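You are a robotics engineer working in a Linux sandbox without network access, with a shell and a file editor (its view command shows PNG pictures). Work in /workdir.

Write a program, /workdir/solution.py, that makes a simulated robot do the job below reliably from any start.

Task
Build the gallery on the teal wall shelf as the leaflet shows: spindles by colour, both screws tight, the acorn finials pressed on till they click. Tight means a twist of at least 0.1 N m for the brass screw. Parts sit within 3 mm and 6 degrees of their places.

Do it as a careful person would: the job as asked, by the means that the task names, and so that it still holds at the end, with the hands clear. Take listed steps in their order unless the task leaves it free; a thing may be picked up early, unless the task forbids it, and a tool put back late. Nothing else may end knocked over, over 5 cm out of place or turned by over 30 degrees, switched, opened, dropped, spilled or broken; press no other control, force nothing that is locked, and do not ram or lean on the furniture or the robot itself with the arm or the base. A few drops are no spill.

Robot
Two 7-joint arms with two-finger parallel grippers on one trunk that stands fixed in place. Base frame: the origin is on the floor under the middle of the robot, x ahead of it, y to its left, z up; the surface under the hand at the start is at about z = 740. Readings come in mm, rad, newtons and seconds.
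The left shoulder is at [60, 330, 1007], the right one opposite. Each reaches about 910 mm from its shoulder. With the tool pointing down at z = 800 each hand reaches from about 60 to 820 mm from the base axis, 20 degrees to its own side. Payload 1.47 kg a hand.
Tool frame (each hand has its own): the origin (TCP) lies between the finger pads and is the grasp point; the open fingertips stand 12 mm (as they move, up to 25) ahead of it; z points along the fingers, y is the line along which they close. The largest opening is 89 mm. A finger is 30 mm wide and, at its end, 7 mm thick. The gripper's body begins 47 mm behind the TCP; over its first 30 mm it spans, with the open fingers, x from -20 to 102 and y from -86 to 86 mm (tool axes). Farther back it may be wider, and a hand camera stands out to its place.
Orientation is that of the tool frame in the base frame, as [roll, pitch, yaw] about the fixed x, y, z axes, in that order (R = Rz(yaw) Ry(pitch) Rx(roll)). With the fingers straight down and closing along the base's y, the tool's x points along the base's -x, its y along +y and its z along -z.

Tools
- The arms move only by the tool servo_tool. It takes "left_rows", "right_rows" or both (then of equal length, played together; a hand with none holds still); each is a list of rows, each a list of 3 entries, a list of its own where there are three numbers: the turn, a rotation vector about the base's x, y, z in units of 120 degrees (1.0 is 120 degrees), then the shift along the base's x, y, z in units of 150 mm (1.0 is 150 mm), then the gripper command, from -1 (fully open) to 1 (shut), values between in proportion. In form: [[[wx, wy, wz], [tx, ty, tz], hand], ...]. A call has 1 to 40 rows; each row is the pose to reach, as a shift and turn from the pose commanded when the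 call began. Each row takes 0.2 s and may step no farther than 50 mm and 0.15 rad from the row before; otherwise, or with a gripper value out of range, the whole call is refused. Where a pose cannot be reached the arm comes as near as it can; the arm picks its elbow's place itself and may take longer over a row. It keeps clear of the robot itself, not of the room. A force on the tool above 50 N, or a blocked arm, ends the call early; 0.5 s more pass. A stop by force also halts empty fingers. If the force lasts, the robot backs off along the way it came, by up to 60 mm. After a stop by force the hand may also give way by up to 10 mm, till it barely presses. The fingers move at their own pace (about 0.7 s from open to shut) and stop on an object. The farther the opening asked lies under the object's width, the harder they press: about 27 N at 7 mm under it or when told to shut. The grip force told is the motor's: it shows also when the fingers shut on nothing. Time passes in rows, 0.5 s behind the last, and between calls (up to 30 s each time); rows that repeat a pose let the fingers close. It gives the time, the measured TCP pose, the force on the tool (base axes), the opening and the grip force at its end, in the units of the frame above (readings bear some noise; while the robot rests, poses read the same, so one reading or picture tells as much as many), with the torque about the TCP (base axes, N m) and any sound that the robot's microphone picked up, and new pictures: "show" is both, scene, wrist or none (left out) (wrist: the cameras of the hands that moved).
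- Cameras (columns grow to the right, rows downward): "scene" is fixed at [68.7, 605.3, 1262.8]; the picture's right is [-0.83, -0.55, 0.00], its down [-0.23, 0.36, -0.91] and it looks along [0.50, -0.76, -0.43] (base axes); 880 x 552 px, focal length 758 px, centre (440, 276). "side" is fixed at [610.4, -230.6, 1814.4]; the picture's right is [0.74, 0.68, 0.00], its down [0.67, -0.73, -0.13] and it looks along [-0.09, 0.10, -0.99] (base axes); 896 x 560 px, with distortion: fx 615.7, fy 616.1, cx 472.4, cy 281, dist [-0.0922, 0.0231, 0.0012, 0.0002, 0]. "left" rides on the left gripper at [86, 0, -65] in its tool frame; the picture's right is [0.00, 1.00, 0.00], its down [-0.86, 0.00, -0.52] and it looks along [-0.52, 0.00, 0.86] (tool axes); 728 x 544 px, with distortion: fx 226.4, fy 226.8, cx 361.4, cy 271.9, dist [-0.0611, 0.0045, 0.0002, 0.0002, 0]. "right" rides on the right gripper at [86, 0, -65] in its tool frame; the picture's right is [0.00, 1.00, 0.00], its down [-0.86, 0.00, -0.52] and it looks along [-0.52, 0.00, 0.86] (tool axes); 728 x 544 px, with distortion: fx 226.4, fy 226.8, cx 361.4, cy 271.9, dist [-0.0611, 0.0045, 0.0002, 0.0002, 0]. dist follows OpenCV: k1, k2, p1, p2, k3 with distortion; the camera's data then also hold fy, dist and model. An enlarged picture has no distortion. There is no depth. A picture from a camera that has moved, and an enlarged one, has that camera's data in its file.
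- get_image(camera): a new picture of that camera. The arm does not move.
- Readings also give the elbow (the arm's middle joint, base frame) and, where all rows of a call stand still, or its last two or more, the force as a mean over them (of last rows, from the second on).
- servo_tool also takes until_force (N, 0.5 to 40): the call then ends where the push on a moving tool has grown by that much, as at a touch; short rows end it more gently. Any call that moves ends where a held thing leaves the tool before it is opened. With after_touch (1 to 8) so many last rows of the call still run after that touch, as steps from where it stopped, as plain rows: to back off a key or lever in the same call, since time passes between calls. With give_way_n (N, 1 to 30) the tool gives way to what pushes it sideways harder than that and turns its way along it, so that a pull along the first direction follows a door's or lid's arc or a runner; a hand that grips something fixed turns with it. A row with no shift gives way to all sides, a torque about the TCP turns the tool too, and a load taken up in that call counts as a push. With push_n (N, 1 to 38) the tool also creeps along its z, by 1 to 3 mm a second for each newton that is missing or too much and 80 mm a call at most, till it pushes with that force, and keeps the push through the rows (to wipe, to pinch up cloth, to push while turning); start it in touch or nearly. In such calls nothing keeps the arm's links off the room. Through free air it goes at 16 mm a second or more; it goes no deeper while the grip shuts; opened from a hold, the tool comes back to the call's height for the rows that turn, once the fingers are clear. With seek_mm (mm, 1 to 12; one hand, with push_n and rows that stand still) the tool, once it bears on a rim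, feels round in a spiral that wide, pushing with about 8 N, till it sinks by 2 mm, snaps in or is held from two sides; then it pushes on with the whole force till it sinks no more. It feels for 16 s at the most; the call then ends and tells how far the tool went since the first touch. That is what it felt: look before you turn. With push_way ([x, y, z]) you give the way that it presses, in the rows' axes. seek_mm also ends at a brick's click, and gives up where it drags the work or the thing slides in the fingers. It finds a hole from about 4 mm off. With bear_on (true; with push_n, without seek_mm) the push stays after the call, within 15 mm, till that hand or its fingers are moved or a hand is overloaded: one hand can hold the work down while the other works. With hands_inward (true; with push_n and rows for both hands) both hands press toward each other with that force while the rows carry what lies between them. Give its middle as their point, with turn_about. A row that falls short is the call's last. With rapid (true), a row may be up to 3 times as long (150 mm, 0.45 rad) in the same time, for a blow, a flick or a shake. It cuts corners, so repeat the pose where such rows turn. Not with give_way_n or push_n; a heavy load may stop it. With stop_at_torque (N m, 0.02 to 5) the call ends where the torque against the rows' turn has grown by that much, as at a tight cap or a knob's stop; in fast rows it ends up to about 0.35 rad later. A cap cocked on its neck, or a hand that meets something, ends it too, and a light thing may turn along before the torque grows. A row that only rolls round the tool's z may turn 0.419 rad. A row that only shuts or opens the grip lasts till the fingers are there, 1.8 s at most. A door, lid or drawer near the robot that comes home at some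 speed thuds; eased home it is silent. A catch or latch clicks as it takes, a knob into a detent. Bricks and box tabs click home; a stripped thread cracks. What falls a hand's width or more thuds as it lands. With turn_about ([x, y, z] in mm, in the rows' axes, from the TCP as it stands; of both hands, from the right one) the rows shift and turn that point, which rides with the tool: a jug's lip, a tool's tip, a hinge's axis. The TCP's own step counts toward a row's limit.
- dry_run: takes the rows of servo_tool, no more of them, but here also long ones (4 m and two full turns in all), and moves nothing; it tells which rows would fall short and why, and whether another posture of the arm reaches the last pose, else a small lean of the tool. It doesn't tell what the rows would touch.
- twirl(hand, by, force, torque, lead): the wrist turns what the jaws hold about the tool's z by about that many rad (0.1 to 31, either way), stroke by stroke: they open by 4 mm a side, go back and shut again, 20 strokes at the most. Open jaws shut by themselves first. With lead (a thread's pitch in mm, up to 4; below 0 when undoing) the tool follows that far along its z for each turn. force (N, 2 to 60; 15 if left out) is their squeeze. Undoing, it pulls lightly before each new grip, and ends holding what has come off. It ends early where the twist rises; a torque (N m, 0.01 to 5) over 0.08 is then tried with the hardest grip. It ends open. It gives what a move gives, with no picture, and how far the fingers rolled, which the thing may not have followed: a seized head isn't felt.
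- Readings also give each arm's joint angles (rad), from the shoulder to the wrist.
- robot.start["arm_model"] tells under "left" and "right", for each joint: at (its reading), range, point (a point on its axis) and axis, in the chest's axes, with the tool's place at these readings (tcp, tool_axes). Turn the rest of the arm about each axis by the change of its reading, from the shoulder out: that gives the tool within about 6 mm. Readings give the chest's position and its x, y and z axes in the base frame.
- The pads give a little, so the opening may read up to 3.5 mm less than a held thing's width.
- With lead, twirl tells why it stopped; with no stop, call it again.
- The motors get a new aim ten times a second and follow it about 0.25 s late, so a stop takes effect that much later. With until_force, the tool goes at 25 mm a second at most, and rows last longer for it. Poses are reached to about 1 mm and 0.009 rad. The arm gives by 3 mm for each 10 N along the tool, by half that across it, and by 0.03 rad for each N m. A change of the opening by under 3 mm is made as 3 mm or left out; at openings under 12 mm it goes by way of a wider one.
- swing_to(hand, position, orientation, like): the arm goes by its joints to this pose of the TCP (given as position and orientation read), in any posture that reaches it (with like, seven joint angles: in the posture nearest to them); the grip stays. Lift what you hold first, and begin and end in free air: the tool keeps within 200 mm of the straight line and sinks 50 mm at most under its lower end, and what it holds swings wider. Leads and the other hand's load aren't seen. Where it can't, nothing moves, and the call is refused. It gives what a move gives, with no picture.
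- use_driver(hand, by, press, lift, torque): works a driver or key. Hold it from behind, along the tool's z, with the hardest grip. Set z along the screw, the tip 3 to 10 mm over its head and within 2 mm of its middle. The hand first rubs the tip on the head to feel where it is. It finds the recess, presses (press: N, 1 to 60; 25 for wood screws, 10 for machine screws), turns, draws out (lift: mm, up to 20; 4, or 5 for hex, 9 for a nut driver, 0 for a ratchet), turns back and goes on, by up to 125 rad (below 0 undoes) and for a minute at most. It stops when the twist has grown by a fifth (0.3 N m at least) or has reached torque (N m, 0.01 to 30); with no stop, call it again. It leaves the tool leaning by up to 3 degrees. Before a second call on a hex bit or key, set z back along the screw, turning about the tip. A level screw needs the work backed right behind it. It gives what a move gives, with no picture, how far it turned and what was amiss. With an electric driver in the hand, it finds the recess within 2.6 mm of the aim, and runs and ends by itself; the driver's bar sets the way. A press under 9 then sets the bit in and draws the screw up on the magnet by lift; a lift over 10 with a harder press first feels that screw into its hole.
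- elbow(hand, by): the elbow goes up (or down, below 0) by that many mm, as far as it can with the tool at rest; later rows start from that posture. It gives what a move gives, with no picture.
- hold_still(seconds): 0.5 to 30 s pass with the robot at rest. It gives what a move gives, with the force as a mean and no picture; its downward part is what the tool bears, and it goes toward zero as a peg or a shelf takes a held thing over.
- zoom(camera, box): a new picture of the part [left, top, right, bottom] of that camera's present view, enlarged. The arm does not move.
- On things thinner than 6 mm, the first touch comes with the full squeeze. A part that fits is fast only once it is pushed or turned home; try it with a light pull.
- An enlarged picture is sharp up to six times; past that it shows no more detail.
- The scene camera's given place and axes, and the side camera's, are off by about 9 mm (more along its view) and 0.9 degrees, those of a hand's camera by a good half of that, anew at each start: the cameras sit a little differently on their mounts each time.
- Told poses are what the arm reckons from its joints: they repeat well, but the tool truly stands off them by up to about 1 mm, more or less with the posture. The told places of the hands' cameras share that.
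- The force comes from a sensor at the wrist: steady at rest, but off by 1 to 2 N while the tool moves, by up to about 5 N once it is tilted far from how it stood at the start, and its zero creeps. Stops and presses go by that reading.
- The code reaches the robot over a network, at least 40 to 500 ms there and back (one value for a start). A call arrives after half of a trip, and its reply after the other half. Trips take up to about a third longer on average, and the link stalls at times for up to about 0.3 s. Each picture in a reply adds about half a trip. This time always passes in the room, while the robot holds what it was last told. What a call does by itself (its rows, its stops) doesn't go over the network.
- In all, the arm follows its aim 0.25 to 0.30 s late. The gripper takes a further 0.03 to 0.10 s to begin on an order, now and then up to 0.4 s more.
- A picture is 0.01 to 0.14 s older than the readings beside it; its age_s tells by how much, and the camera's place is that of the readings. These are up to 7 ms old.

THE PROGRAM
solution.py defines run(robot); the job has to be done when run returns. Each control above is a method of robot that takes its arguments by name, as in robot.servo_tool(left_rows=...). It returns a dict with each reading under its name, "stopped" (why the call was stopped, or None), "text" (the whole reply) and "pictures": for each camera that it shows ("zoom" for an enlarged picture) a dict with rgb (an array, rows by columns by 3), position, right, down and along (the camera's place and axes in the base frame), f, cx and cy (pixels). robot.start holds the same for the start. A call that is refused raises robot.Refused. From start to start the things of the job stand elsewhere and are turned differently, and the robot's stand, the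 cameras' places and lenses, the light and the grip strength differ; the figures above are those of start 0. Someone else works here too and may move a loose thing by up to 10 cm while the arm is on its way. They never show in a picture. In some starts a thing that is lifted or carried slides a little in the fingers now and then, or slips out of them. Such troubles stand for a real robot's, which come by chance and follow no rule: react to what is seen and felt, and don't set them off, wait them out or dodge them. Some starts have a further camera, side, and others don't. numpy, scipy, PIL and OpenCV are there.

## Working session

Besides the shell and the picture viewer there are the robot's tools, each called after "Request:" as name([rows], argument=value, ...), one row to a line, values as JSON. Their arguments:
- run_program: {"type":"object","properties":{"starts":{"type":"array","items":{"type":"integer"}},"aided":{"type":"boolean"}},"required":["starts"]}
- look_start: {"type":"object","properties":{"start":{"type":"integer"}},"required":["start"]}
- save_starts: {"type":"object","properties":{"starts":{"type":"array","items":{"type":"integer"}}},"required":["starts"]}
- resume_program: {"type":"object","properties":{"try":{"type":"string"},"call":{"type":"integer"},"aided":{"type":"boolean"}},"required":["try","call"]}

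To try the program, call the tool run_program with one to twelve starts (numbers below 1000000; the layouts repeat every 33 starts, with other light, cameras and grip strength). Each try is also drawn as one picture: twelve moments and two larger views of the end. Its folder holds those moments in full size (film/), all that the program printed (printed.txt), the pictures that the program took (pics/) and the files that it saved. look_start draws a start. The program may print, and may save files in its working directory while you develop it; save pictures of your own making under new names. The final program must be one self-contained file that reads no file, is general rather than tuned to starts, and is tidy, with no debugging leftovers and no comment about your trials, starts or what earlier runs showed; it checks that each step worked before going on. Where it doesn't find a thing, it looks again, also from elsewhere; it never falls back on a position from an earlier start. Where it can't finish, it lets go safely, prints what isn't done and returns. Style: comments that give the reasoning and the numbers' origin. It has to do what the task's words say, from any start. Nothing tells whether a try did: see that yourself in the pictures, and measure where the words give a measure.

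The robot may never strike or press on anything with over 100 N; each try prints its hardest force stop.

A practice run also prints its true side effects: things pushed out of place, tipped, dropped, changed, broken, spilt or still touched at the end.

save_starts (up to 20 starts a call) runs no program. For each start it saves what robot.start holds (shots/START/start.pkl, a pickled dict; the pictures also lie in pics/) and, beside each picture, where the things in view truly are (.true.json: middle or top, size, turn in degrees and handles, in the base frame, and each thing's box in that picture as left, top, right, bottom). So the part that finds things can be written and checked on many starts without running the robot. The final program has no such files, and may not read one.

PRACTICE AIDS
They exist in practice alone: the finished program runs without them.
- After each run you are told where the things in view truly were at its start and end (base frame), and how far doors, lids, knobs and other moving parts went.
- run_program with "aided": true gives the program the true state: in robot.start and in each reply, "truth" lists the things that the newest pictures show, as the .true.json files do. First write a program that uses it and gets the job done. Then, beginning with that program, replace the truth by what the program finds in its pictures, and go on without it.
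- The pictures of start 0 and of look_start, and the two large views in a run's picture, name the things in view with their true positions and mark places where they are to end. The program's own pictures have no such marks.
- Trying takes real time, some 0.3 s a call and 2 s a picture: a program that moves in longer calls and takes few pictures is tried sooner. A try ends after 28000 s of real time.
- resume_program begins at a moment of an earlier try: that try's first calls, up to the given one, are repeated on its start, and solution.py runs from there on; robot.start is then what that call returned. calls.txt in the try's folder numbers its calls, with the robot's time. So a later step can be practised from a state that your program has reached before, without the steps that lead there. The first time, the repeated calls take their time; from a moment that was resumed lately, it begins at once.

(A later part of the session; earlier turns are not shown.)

```bash
cd /workdir; cat src/a_head.py; cat src/g_plan.py; cat dev/hooks.py dev/main.py; cat build.py
```

```text
"""Builds the gallery on the teal shelf in the order of the leaflet.

Posts, ferrules, spindles (blue, orange, yellow, orange, blue), rail, screws, finials.

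Everything is found with the two hand cameras, by laying the edges of a measured model of each
part over the pictures. The shelf is also the target on which both cameras are calibrated. For each
part a planner picks a hand and a grip that fit at both ends of the move; the part is measured again
just before it is gripped, and once more in the hand together with its seat, so that neither a moved
part nor a slide in the fingers nor the arm's own error ends up in the result.

Lengths are in mm, angles in rad unless they say otherwise, poses are 4 x 4 matrices.
"""
import contextlib
import functools
import itertools

import cv2
import numpy as np
from scipy.optimize import least_squares
from scipy.spatial.transform import Rotation

EX, EY, UP = np.eye(3)
DEG = np.pi / 180


class Trouble(Exception):
    """A step did not work out; whoever asked for it looks again and may try anew."""


class Refusal(Trouble):
    """The robot turned a call down, and nothing moved."""


def unit(v):
    return v / (np.linalg.norm(v, axis=-1, keepdims=True) + 1e-12)


def rz(a):
    c, s, o = np.cos(a), np.sin(a), np.zeros(np.shape(a))
    return np.stack([c, -s, o, s, c, o, o, o, o + 1], -1).reshape(np.shape(a) + (3, 3))


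def ry(a):
    c, s, o = np.cos(a), np.sin(a), np.zeros(np.shape(a))
    return np.stack([c, o, s, o, o + 1, o, -s, o, c], -1).reshape(np.shape(a) + (3, 3))


def turn(vector):
    return Rotation.from_rotvec(vector).as_matrix()


def turn_between(a, b):
    """The rotation vector, in base axes, that takes pose a's orientation to pose b's."""
    return Rotation.from_matrix(b[:3, :3] @ a[:3, :3].T).as_rotvec()


def frame(rotation=np.eye(3), origin=(0, 0, 0)):
    pose = np.eye(4)
    pose[:3, :3], pose[:3, 3] = rotation, origin
    return pose


def apply(pose, points):
    return np.asarray(points, float) @ pose[:3, :3].T + pose[:3, 3]


def shifted(pose, shift):
    return frame(pose[:3, :3], pose[:3, 3] + shift)


def turned(pose, vector, pivot):
    rotation = turn(vector)
    return frame(rotation, pivot - rotation @ pivot) @ pose


def blend(a, b, share):
    return frame(turn(share * turn_between(a, b)) @ a[:3, :3], a[:3, 3] + share * (b[:3, 3] - a[:3, 3]))


def angle_between(a, b):
    return float(np.arccos(np.clip(unit(a) @ unit(b), -1, 1)))


def azimuth(v):
    return float(np.arctan2(v[1], v[0]))


def circle(radius, count):
    return radius * rz(np.arange(count) * 2 * np.pi / count)[:, :, 0]


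def tool_axes(yaw, tilt=0.0):
    """Fingers down, the camera side toward `yaw`; a tilt above 0 lifts the camera side."""
    return rz(yaw) @ ry(-tilt) @ np.diag([1.0, -1, -1])


inverse = np.linalg.inv


# ---------------------------------------------------------------------------------------------
# Choosing hand and grip
# ---------------------------------------------------------------------------------------------

class Hold:
    """A grip across a part's axis: `width` lies between the pads along the stretch `zone` of that axis.

    `faces` lists in degrees the turns about the axis that give the same grip; a turned part has any.
    `leans` lists the angles between the fingers and the axis, if only some will do, and `depth` says
    how far within the pads' edges the axis has to get.
    """

    def __init__(self, width, zone, faces=None, price=0.0, leans=None, depth=2.5):
        self.width, self.zone, self.price, self.only_leans, self.depth = width, zone, price, leans, depth
        self.faces = None if faces is None else np.array(faces) * DEG

    def leans(self, pose):
        """The leans that are worth trying on a part at this pose; one of them has the fingers straight down."""
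        plumb = round(angle_between(pose[:3, 2], UP) / DEG)
        return np.unique(self.only_leans or (-30, -15, 0, 15, 30, 45, 60, 68, 75, 90, 105, plumb)) * DEG

    def bases(self, shape, pose):
        """The frames from which `grips` count, one for each way round that the part can be taken."""
        level = np.arctan2(pose[2, 1], pose[2, 0] + 1e-3)
        spins = level + np.arange(24) * 15 * DEG if self.faces is None else self.faces
        return [pose @ frame(rz(spin)) for spin in spins]

    def squared(self, shape, held):
        """The part's pose in the tool frame once the pads have centred it and laid it flat against them."""
        centre = apply(held, np.mean(self.zone) * UP)
        across = unit(held[1, :3] * (1, 1, 0)) if self.faces is None else np.round(held[1, :3])
        across = held[:3, :3] @ across
        held = turned(held, unit(np.cross(across, EY)) * angle_between(across, EY), centre)
        return shifted(held, -centre[1] * EY)

    @functools.lru_cache(None)
    def grips(self, lean):
        """The costs and tool poses of the grips with the fingers at this lean to the axis, cheapest first."""
        axes, tip = tool_axes(0, lean), finger_tip(self.width)
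        across, along = (v.ravel() for v in np.meshgrid(np.arange(-18, 18.1, 1.5), np.arange(-8, 24.1, 0.75)))
        poses = np.tile(frame(axes), (len(across), 1, 1))
        poses[:, :3, 3] = np.mean(self.zone) * UP - np.stack([across, 0 * across, tip - along], 1) @ axes.T
        x, _, z = ((np.linspace(*self.zone, 12)[:, None] * UP - poses[:, None, :3, 3]) @ axes).T
        depth = np.minimum(FINGER_HALF_WIDTH - np.abs(x), np.minimum(tip - z, z - tip + PAD_LENGTH))
        # The part should lie well inside the pads, but not so deep that the hand is in its way.
        costs = self.price + 3 * (1 - np.clip(depth / 5, 0, 1).mean(0)) + 0.015 * np.abs(across) + 0.01 * np.abs(along - 14)
        firm = np.flatnonzero(((depth > 2).mean(0) > 0.1) & (depth.max(0) > self.depth))
        firm = firm[costs[firm].argsort()]
        return costs[firm], poses[firm]


class EndHold(Hold):
    """A grip on both ends of a lying part, for where a wall leaves no room at its side."""

    def bases(self, shape, pose):
        yaws = azimuth(pose[:3, 2]) + np.array([0.5, -0.5]) * np.pi
        return [frame(rz(yaw), apply(pose, shape.middle)) for yaw in yaws if abs(pose[2, 2]) < 0.2]

    def squared(self, shape, held):
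        return shifted(held, -apply(held, shape.middle)[1] * EY)


# The first hold of each part is the one in which it is built in; the others only serve to move it.
HOLDS = {
    POST: [Hold(22, (58, 85), faces=(0, 90, 180, 270)), Hold(22, (20, 80), faces=(0, 90, 180, 270))],
    FERRULE: [Hold(22, (0, FERRULE_HEIGHT)), EndHold(FERRULE_HEIGHT, (-4, 8), price=2)],
    SPINDLE: [Hold(18, (44, 52))],
    RAIL: [Hold(24, (0, RAIL_HEIGHT), faces=(90, 270), leans=(30, 38))],  # only so does the camera see an end
    SCREW: [Hold(10.8, (SHANK, 26)), EndHold(SCREW_LENGTH, (0, 1.5), price=2)],
    FINIAL: [Hold(21.2, (0, 8.7)), EndHold(29, (-3, 0), price=1)],
    DRIVER: [Hold(33, (145, 165), leans=(68, 75), depth=8)]}  # the palm must not hide its tip
# The tilts in degrees at which each can be put down. A ferrule let go at under 57 tips onto its face.
LAID_DOWN = {POST: [90], FERRULE: [0, 35, 90], SPINDLE: [90], RAIL: [0], SCREW: [83], FINIAL: [0, 95], DRIVER: []}
SLACK = 4.0  # a side, when the fingers let go


class Seat:
    """A part's place. `entry` is how far over its end position its foot meets the rim; a bare spot has none."""

    def __init__(self, kind, pose, entry=0.0, gap=16.0):
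        self.kind, self.pose, self.entry = kind, pose, entry
        self.hover = (entry + gap) * UP  # from where the camera sees foot and rim apart
        # The screw heads and spindle tops that finials and rail go over are narrower than the grip.
        self.floor = apply(pose, kind.shape.points)[:, 2].min() + entry * (kind not in (FINIALS, RAILS))
        self.thing = None
        self.fast = False  # whether its screw is tight or its finial has clicked

    @property
    def rim(self):
        return self.pose[:3, 3] + self.entry * UP


class Errand:
    """One part's way: the hand, the tool's poses and postures at both ends, and the opening to come with."""

    def __init__(self, arm, thing, hold, cost, pick, place):
        self.arm, self.thing, self.hold, self.cost = arm, thing, hold, cost
        self.pick, self.q_pick, self.opening = pick
        self.seat, self.place, self.q_place = place
        self.held = None  # the part's pose in the tool frame, while the hand has it
        self.measured = False  # whether that has been seen, and not just reckoned


def widened(solids, margin):
    """Grown sideways only, since the fingers have to come close to what a thing rests on."""
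    level = np.sqrt(1 - np.minimum(solids.poses[:, 2, :3] ** 2, 1))
    return Solids(solids.poses, solids.halves + margin * level, solids.drums)


def ways_to_hold(arm, hold, shape, poses, lean, skew, near=None):
    """The bases of the part at these poses that the arm reaches, each with its cost and its pose's index."""
    found = []
    for index, pose in enumerate(poses):
        for base in hold.bases(shape, pose):
            tool = base @ hold.grips(lean)[1][0]
            # The fingers must close nearly level and not point up, and the camera must not be slung under them.
            if abs(tool[2, 1]) < skew and tool[2, 2] < 0.3 and tool[2, 0] > -0.72:
                tilt = np.arctan2(tool[2, 0], -tool[2, 2])
                cost = arm.posture(tool, near, pull=0.06)[1] + max(0.5 * tilt, -1.2 * tilt) + 4 * abs(tool[2, 1])
                found.append((cost, base, index))
    return sorted((way for way in found if way[0] < np.inf), key=lambda way: way[0])


def reachable(arm, pose, solids):
    """A posture for the pose from which the hand can also go straight up, or None."""
    q, _ = arm.posture(pose)
    if q is not None and arm.link_room(q, solids) > 0 and arm.follow(pose, shifted(pose, 60 * UP), q) is not None:
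        return q
    return None


def first_clear(poses, opening, solids):
    """The index of the first pose at which the hand has room, or None."""
    points, gaps = hand_points(opening)
    solids, left = solids.near(apply(poses[0], (20, 0, -90)), 220), np.arange(len(poses))
    while len(left):
        room = solids.distance(apply(poses[left[0]], points)) - gaps
        worst = room.argmin()
        if room[worst] > 0.8:
            return left[0]
        # The same point of the hand rules out most of the other poses at little cost.
        left = left[solids.distance(poses[left, :3, :3] @ points[worst] + poses[left, :3, 3]) - gaps[worst] > 0.81]
    return None


def hidden_share(arm, tool, points, solids):
    """How many of the points the solids or the palm hide from the camera while the hand is at this pose."""
    hidden = (solids + PALM.grown(4).moved(tool)).hide(points[solids.distance(points) > 0], arm.eye_pose(tool)[:3, 3])
    return hidden.sum() / max(len(hidden), 1)


def best_pick(arm, thing, width, costs, grips, ways, solids):
    """The cheapest grip that has room: its cost, the grip, and the tool's pose, posture and opening."""
    best = np.inf, None, None
    for crowding, gap, margin in ((0, 6, 5), (0.7, 4, 2.5), (2, 2.5, 1)):
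        around = widened(solids, margin) + thing.solids
        for base_cost, base, _ in ways:
            within = base_cost + crowding + costs < best[0]
            i = first_clear(base @ grips[within], width + 2 * gap, around) if within.any() else None
            q = None if i is None else reachable(arm, base @ grips[i], solids)
            if q is not None:
                pose = base @ grips[i]
                cost = base_cost + crowding + costs[i] + 2 * hidden_share(arm, shifted(pose, 25 * UP), thing.core, solids)
                best = min(best, (cost, grips[i], (pose, q, width + 2 * gap)), key=lambda option: option[0])
    return best


def best_place(arm, seats, width, grip, ways, solids):
    """The cheapest way to bring that grip to one of the seats: its cost, and the seat, pose and posture."""
    best = np.inf, None
    for crowding, margin in ((0, 5), (0.7, 2)):
        around = widened(solids, margin)
        for base_cost, base, index in ways:
            seat, pose = seats[index], base @ grip
            if base_cost + crowding < best[0] and hand_room(pose, width + 2 * SLACK, around) > 0.8:
                q, shape = reachable(arm, pose, solids), seat.kind.shape
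                tool, part = shifted(pose, seat.hover), shifted(seat.pose, seat.hover)
                rim = seat.rim + UP + np.vstack([circle(4, 12), circle(11, 12)])
                blind = hidden_share(arm, tool, rim, solids + shape.solids.moved(part)) * (shape is not RAIL)
                cost = base_cost + crowding + 3 * hidden_share(arm, tool, apply(part, shape.core), solids) + 8 * blind ** 3
                if q is not None and cost < best[0]:
                    best = cost, (seat, pose, q)
    return best


def plan_errand(arms, thing, holds, seats, solids):
    """The cheapest way to take the thing to one of the seats in one grip, or None."""
    shape, options, best = thing.shape, [], None
    poses = [thing.pose] + [thing.pose @ frame(ry(np.pi), FERRULE_HEIGHT * UP)] * (shape is FERRULE)  # either end up
    for arm, hold, lean in [(arm, hold, lean) for arm in arms for hold in holds for lean in hold.leans(thing.pose)]:
        picks = ways_to_hold(arm, hold, shape, poses, lean, 0.3, arm.joints)
        places = ways_to_hold(arm, hold, shape, [seat.pose for seat in seats], lean, 0.1) if picks else []
        if places:
            costs, grips = hold.grips(lean)
            _, base, index = places[0]
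            high = fingertip_height(base @ grips, hold.width) > seats[index].floor + 1.3
            if high.any():
                options.append((picks[0][0] + costs[high][0] + places[0][0], arm, hold, costs[high], grips[high], picks, places))
    for least, arm, hold, costs, grips, picks, places in sorted(options, key=lambda option: option[0]):
        if best is not None and least > best.cost:
            break
        pick_cost, grip, pick = best_pick(arm, thing, hold.width, costs, grips, picks, solids)
        if pick is not None:
            place_cost, place = best_place(arm, seats, hold.width, grip, places, solids)
            if place is not None and (best is None or pick_cost + place_cost < best.cost):
                best = Errand(arm, thing, hold, pick_cost + place_cost, pick, place)
    return best


def spare_seats(world, thing):
    """Poses on a free spot of the board, near the robot, where the thing can be put down and taken anew."""
    grid = np.stack(np.meshgrid(np.arange(-125, 126, 25), np.arange(-350, 351, 25), [BOARD_THICKNESS]), -1)
    spots = apply(world.board, grid.reshape(-1, 3))
    solids = world.solids(thing)
    room = solids.distances(spots + 8 * UP)[solids.poses[:, 2, 3] > world.board_top].min(0) - thing.shape.radius
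    spot = spots[(np.linalg.norm(spots[:, :2] - (480, 0), axis=1) / 100 + np.maximum(50 - room, 0) / 8).argmin()]
    return [[Seat(thing.kind, thing.kind.resting(tilt * DEG, yaw, spot))
             for yaw in (np.arange(12) * 30 * DEG if tilt > 0 or thing.shape is RAIL else [0])]
            for tilt in LAID_DOWN[thing.shape]]


def plan(arms, thing, seats, world):
    """An errand to one of the seats or, if no good grip serves at both ends, to a spare spot on the way."""
    solids = world.solids(thing)
    direct = plan_errand(arms, thing, HOLDS[thing.shape][:1], seats, solids)
    if direct is not None and (direct.cost < 6.5 or thing.set_aside):
        return direct
    found = [direct]
    for spots in spare_seats(world, thing):
        errand = plan_errand(arms, thing, HOLDS[thing.shape], spots, solids)
        if errand is not None:
            errand.cost += 2.5 + 4 * (thing.shape is FERRULE) * (1 - errand.seat.pose[2, 2])  # on its side it may roll
            found.append(errand)
    return min(filter(None, found), key=lambda errand: errand.cost, default=None)


def leaflet_steps(shelf):
    """The seats in the leaflet's order; within one step the order is free."""
    row, ends = PITCH * np.arange(-2, 3), (-POST_Y, POST_Y)
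    post_top = POST_LENGTH - TENON
    rail_top = post_top + RAIL_HEIGHT

    def seats(kinds, ys, z, entry):
        return [Seat(kind, shelf @ frame(origin=(0, y, z)), entry) for kind, y in zip(itertools.cycle(kinds), ys)]

    return [seats([POSTS], ends, -TENON, TENON),
            seats([FERRULES], row, -RECESS, RECESS),
            seats([BLUE, ORANGE, YELLOW, ORANGE], row, FERRULE_HEIGHT - RECESS - SPINDLE_PIN, SPINDLE_PIN),
            seats([RAILS], [0], post_top, 7),
            seats([SCREWS], ends, post_top - THREAD_START, RAIL_HEIGHT + THREAD_START),
            seats([FINIALS], ends, rail_top, SCREW_LENGTH - SHANK)]
import pickle as _pk, time as _time
_LOG=open('log.txt','w',buffering=1);_N=[0];_CALLS=[0];_ROBOT=[None];_T=[0.];_TRUTH=[None]
np.set_printoptions(precision=2,suppress=True,linewidth=200)
def log(*a): print(f'[{_CALLS[0]:3d} {_T[0]:6.1f}]',*a,file=_LOG)
_vi=View.__init__
def _view_init(self,picture,arm):
    _vi(self,picture,arm);self.n=_N[0];_N[0]+=1
    pic={k:v for k,v in picture.items() if k!='rgb'}
    _pk.dump(dict(jpg=cv2.imencode('.webp',picture['rgb'],[cv2.IMWRITE_WEBP_QUALITY,101])[1],pic=pic,name=arm.name,tool=arm.told_pose,opening=arm.opening,correction=arm.mount.correction,offset=arm.mount.offset,gains=arm.mount.gains,camera=arm.camera,truth=arm.reading.get('truth'),call=_CALLS[0]),open(f'v{self.n:03d}.pkl','wb'))
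    log('view',self.n,arm.name,'f',round(self.f))
View.__init__=_view_init
_call=Arm.call
def _logged_call(self,control,**a):
    _CALLS[0]+=1;c0=_time.process_time()
    try: r=_call(self,control,**a)
    except Trouble as e:
        _CALLS[0]-=isinstance(e,Refusal);log('  REFUSED',control,e);raise
    _T[0]=self.reading['t'];_TRUTH[0]=r.get('truth',_TRUTH[0])
    if control not in('zoom','hold_still'):
        R=self.told_pose
        rows=a.get(self.name+'_rows')
        extra=[l for l in r['text'].split('\n') if not l.startswith(('t:','left_','right_','chest','left joints','right joints','stopped'))]
        if len(extra)>4: extra=extra[-4:]
        log('  ',self.name[0],control,len(rows) if rows else '',{k:v for k,v in a.items() if k not in('hand','position','orientation','like','left_rows','right_rows')} or '','p',self.pose[:3,3].round(1),'yaw %.0f tilt %.0f'%(azimuth(np.cross(R[:3,1],-UP))/DEG,np.arctan2(R[2,0],-R[2,2])/DEG),'w',self.opening,self.value('grasp_force'),'F',self.value('wrist_force'),'T',self.value('ft_torque'),'q',self.joints,(r['stopped'] or '')[:90],extra or '')
    return r
Arm.call=_logged_call
def yt(p): return 'yaw %.0f tilt %.0f'%(azimuth(np.cross(p[:3,1],-UP))/DEG,np.arctan2(p[2,0],-p[2,2])/DEG)
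def checkpoint(job):
    w=job.world;seats=[s for st in job.steps for s in st]
    d=dict(shelf=w.shelf,board=w.board,things=[(t.kind.name,t.pose,t.merit,t.set_aside,seats.index(t.seat) if t.seat else None) for t in w.things],
      arms=[(a.mount.correction,a.mount.offset,a.mount.gains,a.aim,a.grip,a.lens,a.camera,a.shoulder) for a in job.arms],calls=_CALLS[0],n=_N[0],extra=[(s.fast,s.pose) for s in seats])
    _pk.dump(d,open(f'cp{_CALLS[0]:04d}.pkl','wb'));log('CHECKPOINT',_CALLS[0],sum(s.thing is not None for s in seats),'cpu %.0f'%_time.process_time())
def restore(robot,f):
    d=_pk.load(open(f,'rb'));job=Bench.__new__(Bench);job.arms=[];job.focus=d['shelf'][:3,3]
    for name,v in zip(('left','right'),d['arms']):
        a=Arm.__new__(Arm);a.robot,a.name,a.side=robot,name,1 if name=='left' else -1
        a.mount=Mount(v[2]);a.mount.correction,a.mount.offset=v[:2];a.aim,a.grip,a.lens,a.camera,a.shoulder=v[3:];a.load=np.zeros((0,3));a.reading={};a.clicks=0;job.arms.append(a)
    job.left,job.right=job.arms;job.world=w=World(d['shelf']);w.board=d['board'];job.steps=leaflet_steps(w.shelf);seats=[s for st in job.steps for s in st]
    K={k.name:k for k in SMALL_KINDS+LONG_KINDS}
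    for n,p,m,sa,si in d['things']:
        t=Thing(K[n],p);t.merit,t.set_aside=m,sa;w.things.append(t)
        if si is not None: t.seat=seats[si];t.seat.thing=t
    for s,x in zip(seats,d['extra']):
        if isinstance(x,tuple): s.fast,s.pose=x
        if s.thing: s.thing.pose=s.pose
    _CALLS[0]=d['calls'];_N[0]=d['n']
    for a in job.arms: a.call('hold_still',seconds=0.5)
    return job
def log_thing(t,length,colour): t.debug=t.share,length,colour

def yaws_of(arm,seat):
    if _TRUTH[0] is None: return ''
    arm.look_at(seat.rim,20)
    return [(t['name'][:2],int(t['centre'][2]),int(t['yaw'])) for t in _TRUTH[0] if ('screw' in t['name'] or 'post' in t['name']) and abs(t['centre'][1]-seat.rim[1])<20 and abs(t['centre'][0]-seat.rim[0])<20]
def experiment(bench,errand,goal,seen): return goal,seen
def run(robot):
    job=Bench(robot)
    try:
        job.get_ready();build(job)
    except Trouble as t:
        log('FAILED',t);print('FAILED',t)
    except Exception:
        import traceback;log('CRASH',traceback.format_exc());print(traceback.format_exc()[-600:])
import sys,glob,re
src=''.join(open(f).read() for f in sorted(glob.glob('/workdir/src/*.py')))
open('/workdir/lib.py','w').write(src+"\ndef log(*a): pass\ndef checkpoint(*a): pass\ndef log_thing(t,length,colour): t.debug=t.share,length,colour\n")
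if '--final' in sys.argv: src=re.sub(r'(?m)^ *(log|log_thing|checkpoint)\(.*\n','',src)
else:
    for f in sys.argv[1:]: src+='\n\n'+open(f).read()
compile(src,'solution.py','exec')
open('/workdir/solution.py','w').write(src)
```

```bash
cd /workdir; cat src/d_arm.py
```

```text
# ---------------------------------------------------------------------------------------------
# The arms
# ---------------------------------------------------------------------------------------------

# The links with all joints at 0 and the joints' ranges, from robot.start["arm_model"].
UPPER_ARM, FOREARM, WRIST = np.array([[52.5, 0, 293.0], [-77.5, 0, 342.5], [-76.0, 0, 246.8]])
JOINT_LOW = np.array([-3.054, -2.024, -3.054, -0.052, -3.054, -1.658, -3.054])
JOINT_HIGH = np.array([3.054, 2.059, 3.054, 3.159, 3.054, 3.106, 3.054])
STRETCHED = np.arctan2(52.5, 293.0) + np.arctan2(77.5, 342.5)  # the elbow joint with the arm straight
FULL_OPENING = 88.8
TRUNK = box((-200, 130), (-270, 270), (0, 1100))
LEVER = 400.0  # a shift by this much weighs like a turn by one radian


class Mount:
    """One hand's calibration: its camera's error, the arm's against the other arm, and the colour gains."""

    def __init__(self, gains):
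        self.correction, self.offset, self.gains = np.eye(4), np.zeros(3), gains


_hand_points = {}


def hand_points(opening):
    """Points all over the hand (tool frame), and the gap that each is to keep from other things.

    The finger plates must work right down on a surface, so they are modelled closely, round corners
    and all; the rest is known less well and keeps more room.
    """
    key = round(opening)
    if key not in _hand_points:
        plates, links = finger_solids(opening)
        fine = plates.skin(4.1)
        corner = np.array([FINGER_HALF_WIDTH, finger_tip(opening)]) - FINGER_CORNER
        beyond = np.stack([np.abs(fine[:, 0]), fine[:, 2]], 1) - corner
        sharp = (beyond > 0).all(1)
        fine[sharp, 0] -= 0.3 * FINGER_CORNER * np.sign(fine[sharp, 0])
        fine[sharp, 2] -= 0.3 * FINGER_CORNER
        groups = [(fine, 0.0), (links.skin(8), 2.0), (HAND_BODY.skin(14), 5.0)]
        _hand_points[key] = (np.concatenate([g for g, _ in groups]),
                             np.concatenate([np.full(len(g), gap) for g, gap in groups]))
    return _hand_points[key]


def hand_room(pose, opening, solids):
    """How much room the hand has at this pose, beyond the gaps it should keep."""
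    points, gaps = hand_points(opening)
    near = solids.near(apply(pose, (20, 0, -90)), 190)
    return float((near.distance(apply(pose, points)) - gaps).min())


class Arm:
    """One arm: its kinematics, its moves and its camera. Poses are in the frame common to both arms."""

    def __init__(self, robot, name):
        self.robot, self.name = robot, name
        self.side = 1 if name == "left" else -1
        self.shoulder = np.array(robot.start["arm_model"][name]["point"][0]) + robot.start["chest position"]
        self.lens = robot.start["pictures"][name]
        self.mount = Mount(white_balance(self.lens["rgb"]))
        self.reading = self.reply = robot.start
        self.aim = self.told_pose  # the pose last commanded, from which servo rows count
        self.grip = FULL_OPENING  # the opening last commanded
        self.load = np.zeros((0, 3))  # points of what the hand holds, in the tool frame
        self.camera = inverse(self.told_pose) @ camera_pose(self.lens)
        self.clicks = 0  # how many have been heard during this arm's moves

    # ----- readings

    def value(self, what):
        return np.array(self.reading[f"{self.name}_{what}"], float)

    @property
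    def told_pose(self):
        return frame(Rotation.from_euler("xyz", self.value("orientation")).as_matrix(), self.value("position"))

    @property
    def pose(self):
        return shifted(self.told_pose, self.mount.offset)

    @property
    def joints(self):
        return self.value("joint angles")

    @property
    def opening(self):
        return float(self.value("gripper_width"))

    # ----- kinematics

    def forward(self, q):
        """The tool's pose at these joint angles, and the places of elbow and wrist."""
        s = -self.side
        upper = rz(s * q[0]) @ ry(q[1]) @ rz(s * q[2])
        fore = upper @ ry(q[3])
        last = fore @ rz(s * q[4]) @ ry(q[5])
        elbow = self.shoulder + self.mount.offset + upper @ UPPER_ARM
        wrist = elbow + fore @ FOREARM
        return frame(last @ rz(s * q[6] + np.pi), wrist + last @ WRIST), elbow, wrist

    def jacobian(self, q):
        """The tool's pose, and for each joint (columns) the tool's shift in levers and its turn."""
        pose, elbow, wrist = self.forward(q)
        links = itertools.accumulate((ry(a) if i % 2 else rz(-self.side * a) for i, a in enumerate(q)), np.matmul)
        axes = np.array([link[:, 1] if i % 2 else -self.side * link[:, 2] for i, link in enumerate(links)])
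        points = np.repeat([self.shoulder + self.mount.offset, elbow, wrist, pose[:3, 3]], (3, 1, 2, 1), 0)
        return pose, np.vstack([np.cross(axes, pose[:3, 3] - points).T / LEVER, axes.T])

    def postures(self, pose):
        """Joint angles that reach the pose, in closed form for each of many angles of the last joint."""
        s = -self.side
        q7 = np.linspace(JOINT_LOW[6], JOINT_HIGH[6], 120)
        last = pose[:3, :3] @ rz(-np.pi - s * q7)
        reach = pose[:3, 3] - last @ WRIST - self.shoulder - self.mount.offset
        a, b = np.linalg.norm(UPPER_ARM), np.linalg.norm(FOREARM)
        bend = ((reach ** 2).sum(1) - a * a - b * b) / (2 * a * b)
        q4 = np.arccos(np.clip(bend, -1, 1)) + STRETCHED
        seen = ry(-q4) @ UPPER_ARM + FOREARM  # shoulder to wrist, in the forearm's frame
        # The forearm lies square to joint 6, at a known angle to the line from shoulder to wrist.
        hinge = last[:, :, 1]
        flat = reach - hinge * (reach * hinge).sum(1, keepdims=True)
        cos = seen[:, 2] / np.linalg.norm(flat, axis=1)
        ok = (np.abs(bend) < 1) & (np.abs(cos) < 1)
        q4, q7, last, reach, seen, hinge, flat, cos = (v[ok] for v in (q4, q7, last, reach, seen, hinge, flat, cos))
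        found = []
        for swivel in (1, -1):
            z = unit(flat) * cos[:, None] + swivel * np.cross(hinge, unit(flat)) * np.sqrt(1 - cos ** 2)[:, None]
            x = (reach - seen[:, 2:] * z) / seen[:, :1]
            fore = np.stack([x, np.cross(z, x), z], -1)
            upper, wrist = fore @ ry(-q4), fore.transpose(0, 2, 1) @ last
            q5, q6 = np.arctan2(-wrist[:, 0, 1], wrist[:, 1, 1]), np.arctan2(-wrist[:, 2, 0], wrist[:, 2, 2])
            for lean in (1, -1):
                q1 = np.arctan2(lean * upper[:, 1, 2], lean * upper[:, 0, 2])
                q2 = lean * np.arccos(np.clip(upper[:, 2, 2], -1, 1))
                q3 = np.arctan2(lean * upper[:, 2, 1], -lean * upper[:, 2, 0])
                found.append(np.stack([s * q1, q2, s * q3, q4, s * q5, q6, q7], 1))
        found = np.concatenate(found)
        return found[((found > JOINT_LOW + 0.06) & (found < JOINT_HIGH - 0.06)).all(1)]

    @staticmethod
    def strain(q):
        """How awkward postures are: elbow swung out or low, arm stretched or folded, joints near their ends."""
        q = np.atleast_2d(q)
        ends = np.maximum(0.35 - np.minimum(q - JOINT_LOW, JOINT_HIGH - q), 0).sum(1)
        return (0.6 * np.abs(q[:, 2]) + 0.25 * np.abs(q[:, 4]) + 0.5 * np.maximum(np.abs(q[:, 0]) - 1.0, 0) + 6 * ends
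                + 4 * np.maximum(STRETCHED + 0.5 - q[:, 3], 0) + 0.5 * np.maximum(1.9 - q[:, 3], 0)
                + 3 * np.maximum(-0.5 - q[:, 5], 0))

    def posture(self, pose, near=None, pull=0.15):
        """The easiest posture for the pose and its cost; `pull` is the price of a radian away from `near`."""
        q = self.postures(pose)
        if not len(q):
            return None, np.inf
        cost = self.strain(q)
        if near is not None:
            cost = cost + pull * np.linalg.norm(q - near, axis=1)
        return q[cost.argmin()], float(cost.min())

    def link_room(self, q, solids):
        """Room about the forearm and wrist (50 mm in radius), also from the hand's own camera."""
        pose, elbow, wrist = self.forward(q)
        share = np.linspace(0, 1, 9)[:, None]
        forearm = elbow + share * (wrist - elbow)
        points = np.vstack([forearm, wrist + share[::2] * (apply(pose, (0, 0, -230)) - wrist)])
        to_camera = np.linalg.norm(forearm - apply(pose, (94, 0, -79)), axis=1).min() - 75
        return min(float(solids.distance(points).min()) - 55, to_camera)

    # ----- moves

    def call(self, control, **arguments):
        try:
            self.reply = getattr(self.robot, control)(**arguments)
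        except self.robot.Refused as refusal:
            raise Refusal(f"{control} was refused: {refusal}") from None
        self.reading = {**self.reading, **self.reply}
        self.clicks += any(sound in str(self.reply.get("heard")) for sound in ("snap", "click"))
        if len(self.load) and self.opening < 4:  # no part is that thin
            self.load, self.aim = np.zeros((0, 3)), self.told_pose
            raise Trouble(f"a part has slipped out of the {self.name} hand")
        return self.reply

    def servo(self, poses, **options):
        """Leads the tool through the poses, one a row; tells whether something ended the call early."""
        rows = []
        for pose in poses:
            told = shifted(pose, -self.mount.offset)
            rows.append([(turn_between(self.aim, told) / (120 * DEG)).tolist(),
                         ((told[:3, 3] - self.aim[:3, 3]) / 150).tolist(), 1 - 2 * self.grip / FULL_OPENING])
        stopped = self.call("servo_tool", **{f"{self.name}_rows": rows}, **options)["stopped"]
        self.aim = self.told_pose if stopped or "push_n" in options else told
        return bool(stopped)

    @property
    def aimed(self):
        return shifted(self.aim, self.mount.offset)

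    def line(self, goal, step=35.0, **options):
        """A straight move with `step` mm a row; tells whether it was ended early."""
        start = self.aimed
        count = np.ceil(max(np.linalg.norm(goal[:3, 3] - start[:3, 3]) / step,
                            np.linalg.norm(turn_between(start, goal)) / 0.13, 1))
        count = int(min(count, 40))
        return self.servo([blend(start, goal, (i + 1) / count) for i in range(count)], **options)

    def move(self, goal, step=35.0, **options):
        """A straight move that has to arrive."""
        for _ in range(2):
            if self.line(goal, step, **options):
                break
            if np.linalg.norm(self.pose[:3, 3] - goal[:3, 3]) + 100 * np.linalg.norm(turn_between(self.pose, goal)) < 4:
                return
            self.aim = self.told_pose
        raise Trouble(f"the {self.name} hand did not arrive: {self.reply['stopped'] or 'out of reach'}")

    def rise(self, height, step=15.0):
        self.move(shifted(self.aimed, height * UP), step)

    def press(self, force):
        """Bears down with that force for three seconds, and eases off; the arm gives too much to press by distance."""
        for rows, push in ((15, force), (10, 4)):
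            self.servo([self.aimed] * rows, push_n=push, push_way=[0, 0, -1])

        self.grip = float(np.clip(opening, 0, FULL_OPENING))
        self.servo([self.aimed])

    def swing(self, q, splits=3):
        """A move by the joints. The robot turns down some long ones, which then go in halves."""
        told = shifted(self.forward(q)[0], -self.mount.offset)
        try:
            self.call("swing_to", hand=self.name, position=told[:3, 3].tolist(), like=q.tolist(),
                      orientation=Rotation.from_matrix(told[:3, :3]).as_euler("xyz").tolist())
        except Refusal:
            if not splits:
                raise
            self.swing((self.joints + q) / 2, splits - 1)
            return self.swing(q, splits - 1)
        self.aim = self.told_pose if self.reply["stopped"] else told
        if self.reply["stopped"]:
            raise Trouble(f"the {self.name} arm was stopped: {self.reply['stopped']}")

    def go_over(self, pose, q, solids, **options):
        """Travels to a pose that lies a little above the one for which posture q was planned."""
        q = self.posture(pose, q, pull=2)[0]
        if q is None:
            raise Trouble(f"the {self.name} hand cannot get there")
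        self.travel(pose, q, solids, **options)

    def room(self, pose, solids):
        """The room of the hand and of its load at this pose."""
        opening, solids = self.opening if len(self.load) else self.grip, solids + TRUNK
        return min(hand_room(pose, opening, solids), float(solids.distance(apply(pose, self.load)).min(initial=1e4)))

    def line_is_clear(self, start, goal, solids, margin):
        """Whether a straight move keeps the margin, or at least the room that its tighter end has."""
        count = int(max(np.linalg.norm(goal[:3, 3] - start[:3, 3]) / 12,
                        np.linalg.norm(turn_between(start, goal)) / 0.1)) + 2
        rooms = [self.room(blend(start, goal, share), solids) for share in np.linspace(0, 1, count)]
        return min(rooms) >= min(margin, rooms[0] - 0.5, rooms[-1] - 0.5)

    def trace(self, start, goal, q):
        """The postures along a straight move from posture q, or None if the arm cannot make it.

        The robot leads the tool with the least motion of the joints, and so does this.
        """
        count = int(max(np.linalg.norm(goal[:3, 3] - start[:3, 3]) / 30,
                        np.linalg.norm(turn_between(start, goal)) / 0.15)) + 2
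        path = [q]
        for share in np.linspace(0, 1, count)[1:]:
            target = blend(start, goal, share)
            for _ in range(8):
                pose, jacobian = self.jacobian(q)
                error = np.r_[(target[:3, 3] - pose[:3, 3]) / LEVER, turn_between(pose, target)]
                if np.linalg.norm(error) < 0.002:
                    break
                q = q + jacobian.T @ np.linalg.solve(jacobian @ jacobian.T + 3e-4 * np.eye(6), error)
                q = np.clip(q, JOINT_LOW + 0.04, JOINT_HIGH - 0.04)
            else:
                return None
            if np.abs(q - path[-1]).max() > 0.7:  # too near a singular posture
                return None
            path.append(q)
        return path

    def follow(self, start, goal, q):
        path = self.trace(start, goal, q)
        return None if path is None else path[-1]

    def raised(self, pose, q, level):
        """The pose lifted to that level or as near as a straight move gets, drawn in as far as reach demands."""
        inward = unit((self.shoulder - pose[:3, 3]) * (1, 1, 0))
        for lift, draw in itertools.product(np.arange(level - pose[2, 3], 0, -30), (0, 20, 45, 80)):
            high = shifted(pose, lift * UP + draw * inward)
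            q_high = self.follow(pose, high, q)
            if q_high is not None and (q_high[3] > STRETCHED + 0.25 or draw == 80):
                return high, q_high
        return pose, q

    def swings(self, q_start, q_end):
        """Postures along a joint move, so close that swing_to's own limits leave each leg as it is."""
        path = np.array([self.forward(q)[0][:3, 3] for q in np.linspace(q_start, q_end, 9)])
        bulge = np.linalg.norm(path - np.linspace(path[0], path[-1], 9), axis=1).max()
        if bulge < 120 and path[:, 2].min() > min(path[0, 2], path[-1, 2]) - 30:
            return [q_end]
        middle = (q_start + q_end) / 2
        return self.swings(q_start, middle) + self.swings(middle, q_end)

    def detours(self, q_start, q_end):
        """Easy postures high over the way between two others, the least roundabout first."""
        a, b = (self.forward(q)[0][:3, 3] for q in (q_start, q_end))
        found = []
        for share, yaw in itertools.product((0, 0.5, 1), np.arange(8) * 45 * DEG):
            place = np.r_[(0.7 * (a + share * (b - a)) + 0.3 * (self.shoulder + 350 * EX))[:2], 1020]
            found.append(self.posture(frame(tool_axes(yaw), place), (q_start + q_end) / 2, pull=0.5)[0])
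        return sorted((q for q in found if q is not None),
                      key=lambda q: np.linalg.norm(q - q_start) + np.linalg.norm(q - q_end))

    def travel(self, goal, q_goal, solids, margin=14.0, insist=False):
        """Goes to a pose in free air by the lowest way: up, across in a line or by the joints, and down.

        A line may end in another posture than the one given, if that is about as easy and none insists.
        """
        def line_serves(a, b, q, q_wanted):
            path = self.trace(a, b, q)
            if path is None or np.abs(np.diff(path, axis=0)).max() > 0.4:
                return False
            easy = not insist and self.strain(path[-1])[0] < self.strain(q_wanted)[0] + 0.5
            return ((easy or np.abs(path[-1] - q_wanted).max() < 0.25)
                    and all(self.link_room(q, solids) > 0 for q in path[1:]) and self.line_is_clear(a, b, solids, margin))

        def swing_serves(a, b):
            return all(self.room(self.forward(q)[0], solids) > margin and self.link_room(q, solids) > 0
                       for q in np.linspace(a, b, int(np.abs(b - a).max() / 0.05) + 3))

        def ways():
            """Each way's high start and high end, and the postures to swing through between them."""
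            ends = []
            for level in min(start[2, 3], goal[2, 3]) + np.array([0, 25, 50, 80, 110, 150, 200, 260]):
                (up, q_up), (over, q_over) = self.raised(start, q_start, level), self.raised(goal, q_goal, level)
                if (min(self.room(up, solids), self.room(over, solids)) >= margin
                        and self.line_is_clear(start, up, solids, 4) and self.line_is_clear(over, goal, solids, 4)):
                    ends.append((up, q_up, over, q_over))
                    if line_serves(up, over, q_up, q_over):
                        yield up, over, []
                    if swing_serves(q_up, q_over):
                        yield up, over, self.swings(q_up, q_over)
            for up, q_up, over, q_over in ends[::-2]:
                for via in self.detours(q_up, q_over):
                    if swing_serves(q_up, via) and swing_serves(via, q_over):
                        yield up, over, self.swings(q_up, via) + self.swings(via, q_over)
            raise Trouble(f"no free way for the {self.name} hand")

        start, q_start = self.aimed, self.joints
        if np.linalg.norm(goal[:3, 3] - start[:3, 3]) < 200 and line_serves(start, goal, q_start, q_goal):
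            return self.move(goal)
        up, over, postures = next(ways())
        if up is not start:
            self.move(up)
        for q in postures:
            self.swing(q)
        if not postures:
            self.move(over)
        if over is not goal:
            self.move(goal)

    # ----- the camera

    def eye_pose(self, pose):
        return pose @ self.camera @ self.mount.correction

    def look(self, points):
        """An enlarged picture that takes in these points, as far as the camera's field allows.

        The camera's place is reckoned from the tool's, which is read once the arm has settled. The
        place told with the picture has an offset of its own, which would not turn with the hand.
        """
        self.call("hold_still", seconds=0.5)
        local = apply(inverse(self.eye_pose(self.pose)), points)
        flat = np.clip(local[:, :2] / np.maximum(local[:, 2:], 1), -1.8, 1.8)
        square = (flat ** 2).sum(1, keepdims=True)
        k1, k2 = self.lens["dist"][:2] if self.lens.get("dist") is not None else (0, 0)
        pixels = flat * (1 + k1 * square + k2 * square ** 2) * self.lens["f"] + (self.lens["cx"], self.lens["cy"])
        size = np.array(self.lens["rgb"].shape[1::-1], float)
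        low, high = np.clip(pixels.min(0), 0, size), np.clip(pixels.max(0), 0, size)
        half = size / 2 * np.clip(1.1 * ((high - low) / size).max(), 1 / 6, 1)  # six times is the last sharp step
        middle = np.clip((low + high) / 2, half, size - half)
        reply = self.call("zoom", camera=self.name, box=np.r_[middle - half, middle + half].tolist())
        return View(reply["pictures"]["zoom"], self)

    def look_at(self, centre, radius):
        return self.look(centre + radius * np.vstack([self.eye_pose(self.pose)[:3, :2].T * s for s in (1, -1)]))

    def lookout(self, eye, target, solids, yaws=np.arange(24) * 15 * DEG, near=None):
        """The easiest pose, and posture, that has the camera at `eye` and the target clear of the fingers."""
        options = []
        for yaw, off_axis in itertools.product(yaws, (12 * DEG, 0.0, 24 * DEG)):
            # The fingers come into the picture 10 degrees below its middle, so the target goes above that.
            along = unit(target - eye)
            right = unit(np.cross(along, -(rz(yaw) @ EX)) * -1)
            camera = frame(np.stack([right, np.cross(along, right), along], 1) @ turn(-off_axis * EX), eye)
            pose = camera @ inverse(self.camera @ self.mount.correction)
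            q, cost = self.posture(pose, self.joints if near is None else near, pull=0.35)
            if q is not None:
                options.append((cost + 2 * abs(off_axis - 12 * DEG), pose, q))
        for _, pose, q in sorted(options, key=lambda option: option[0]):
            if self.room(pose, solids) > 15 and self.link_room(q, solids) > 0:
                return pose, q
        return None, None

    def look_from_above(self, target, height, solids, **options):
        """Brings the camera over the target, or as nearly so as the arm can."""
        inward = unit((self.shoulder - target) * (1, 1, 0))
        for lean, rise in itertools.product((0, 0.15, 0.3, 0.5), (1, 1.3)):
            pose, q = self.lookout(target + rise * height * (UP + lean * inward), target, solids, **options)
            if pose is not None:
                return self.travel(pose, q, solids)
        raise Trouble(f"the {self.name} camera cannot get over that place")

    def park(self, solids):
        """Out to its own side, clear of the other arm and of the work."""
        pose = frame(tool_axes(self.side * 60 * DEG), self.shoulder + (230, self.side * 290, 20))
        if np.linalg.norm(self.pose[:3, 3] - pose[:3, 3]) > 30:
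            self.travel(pose, self.posture(pose)[0], solids)
```

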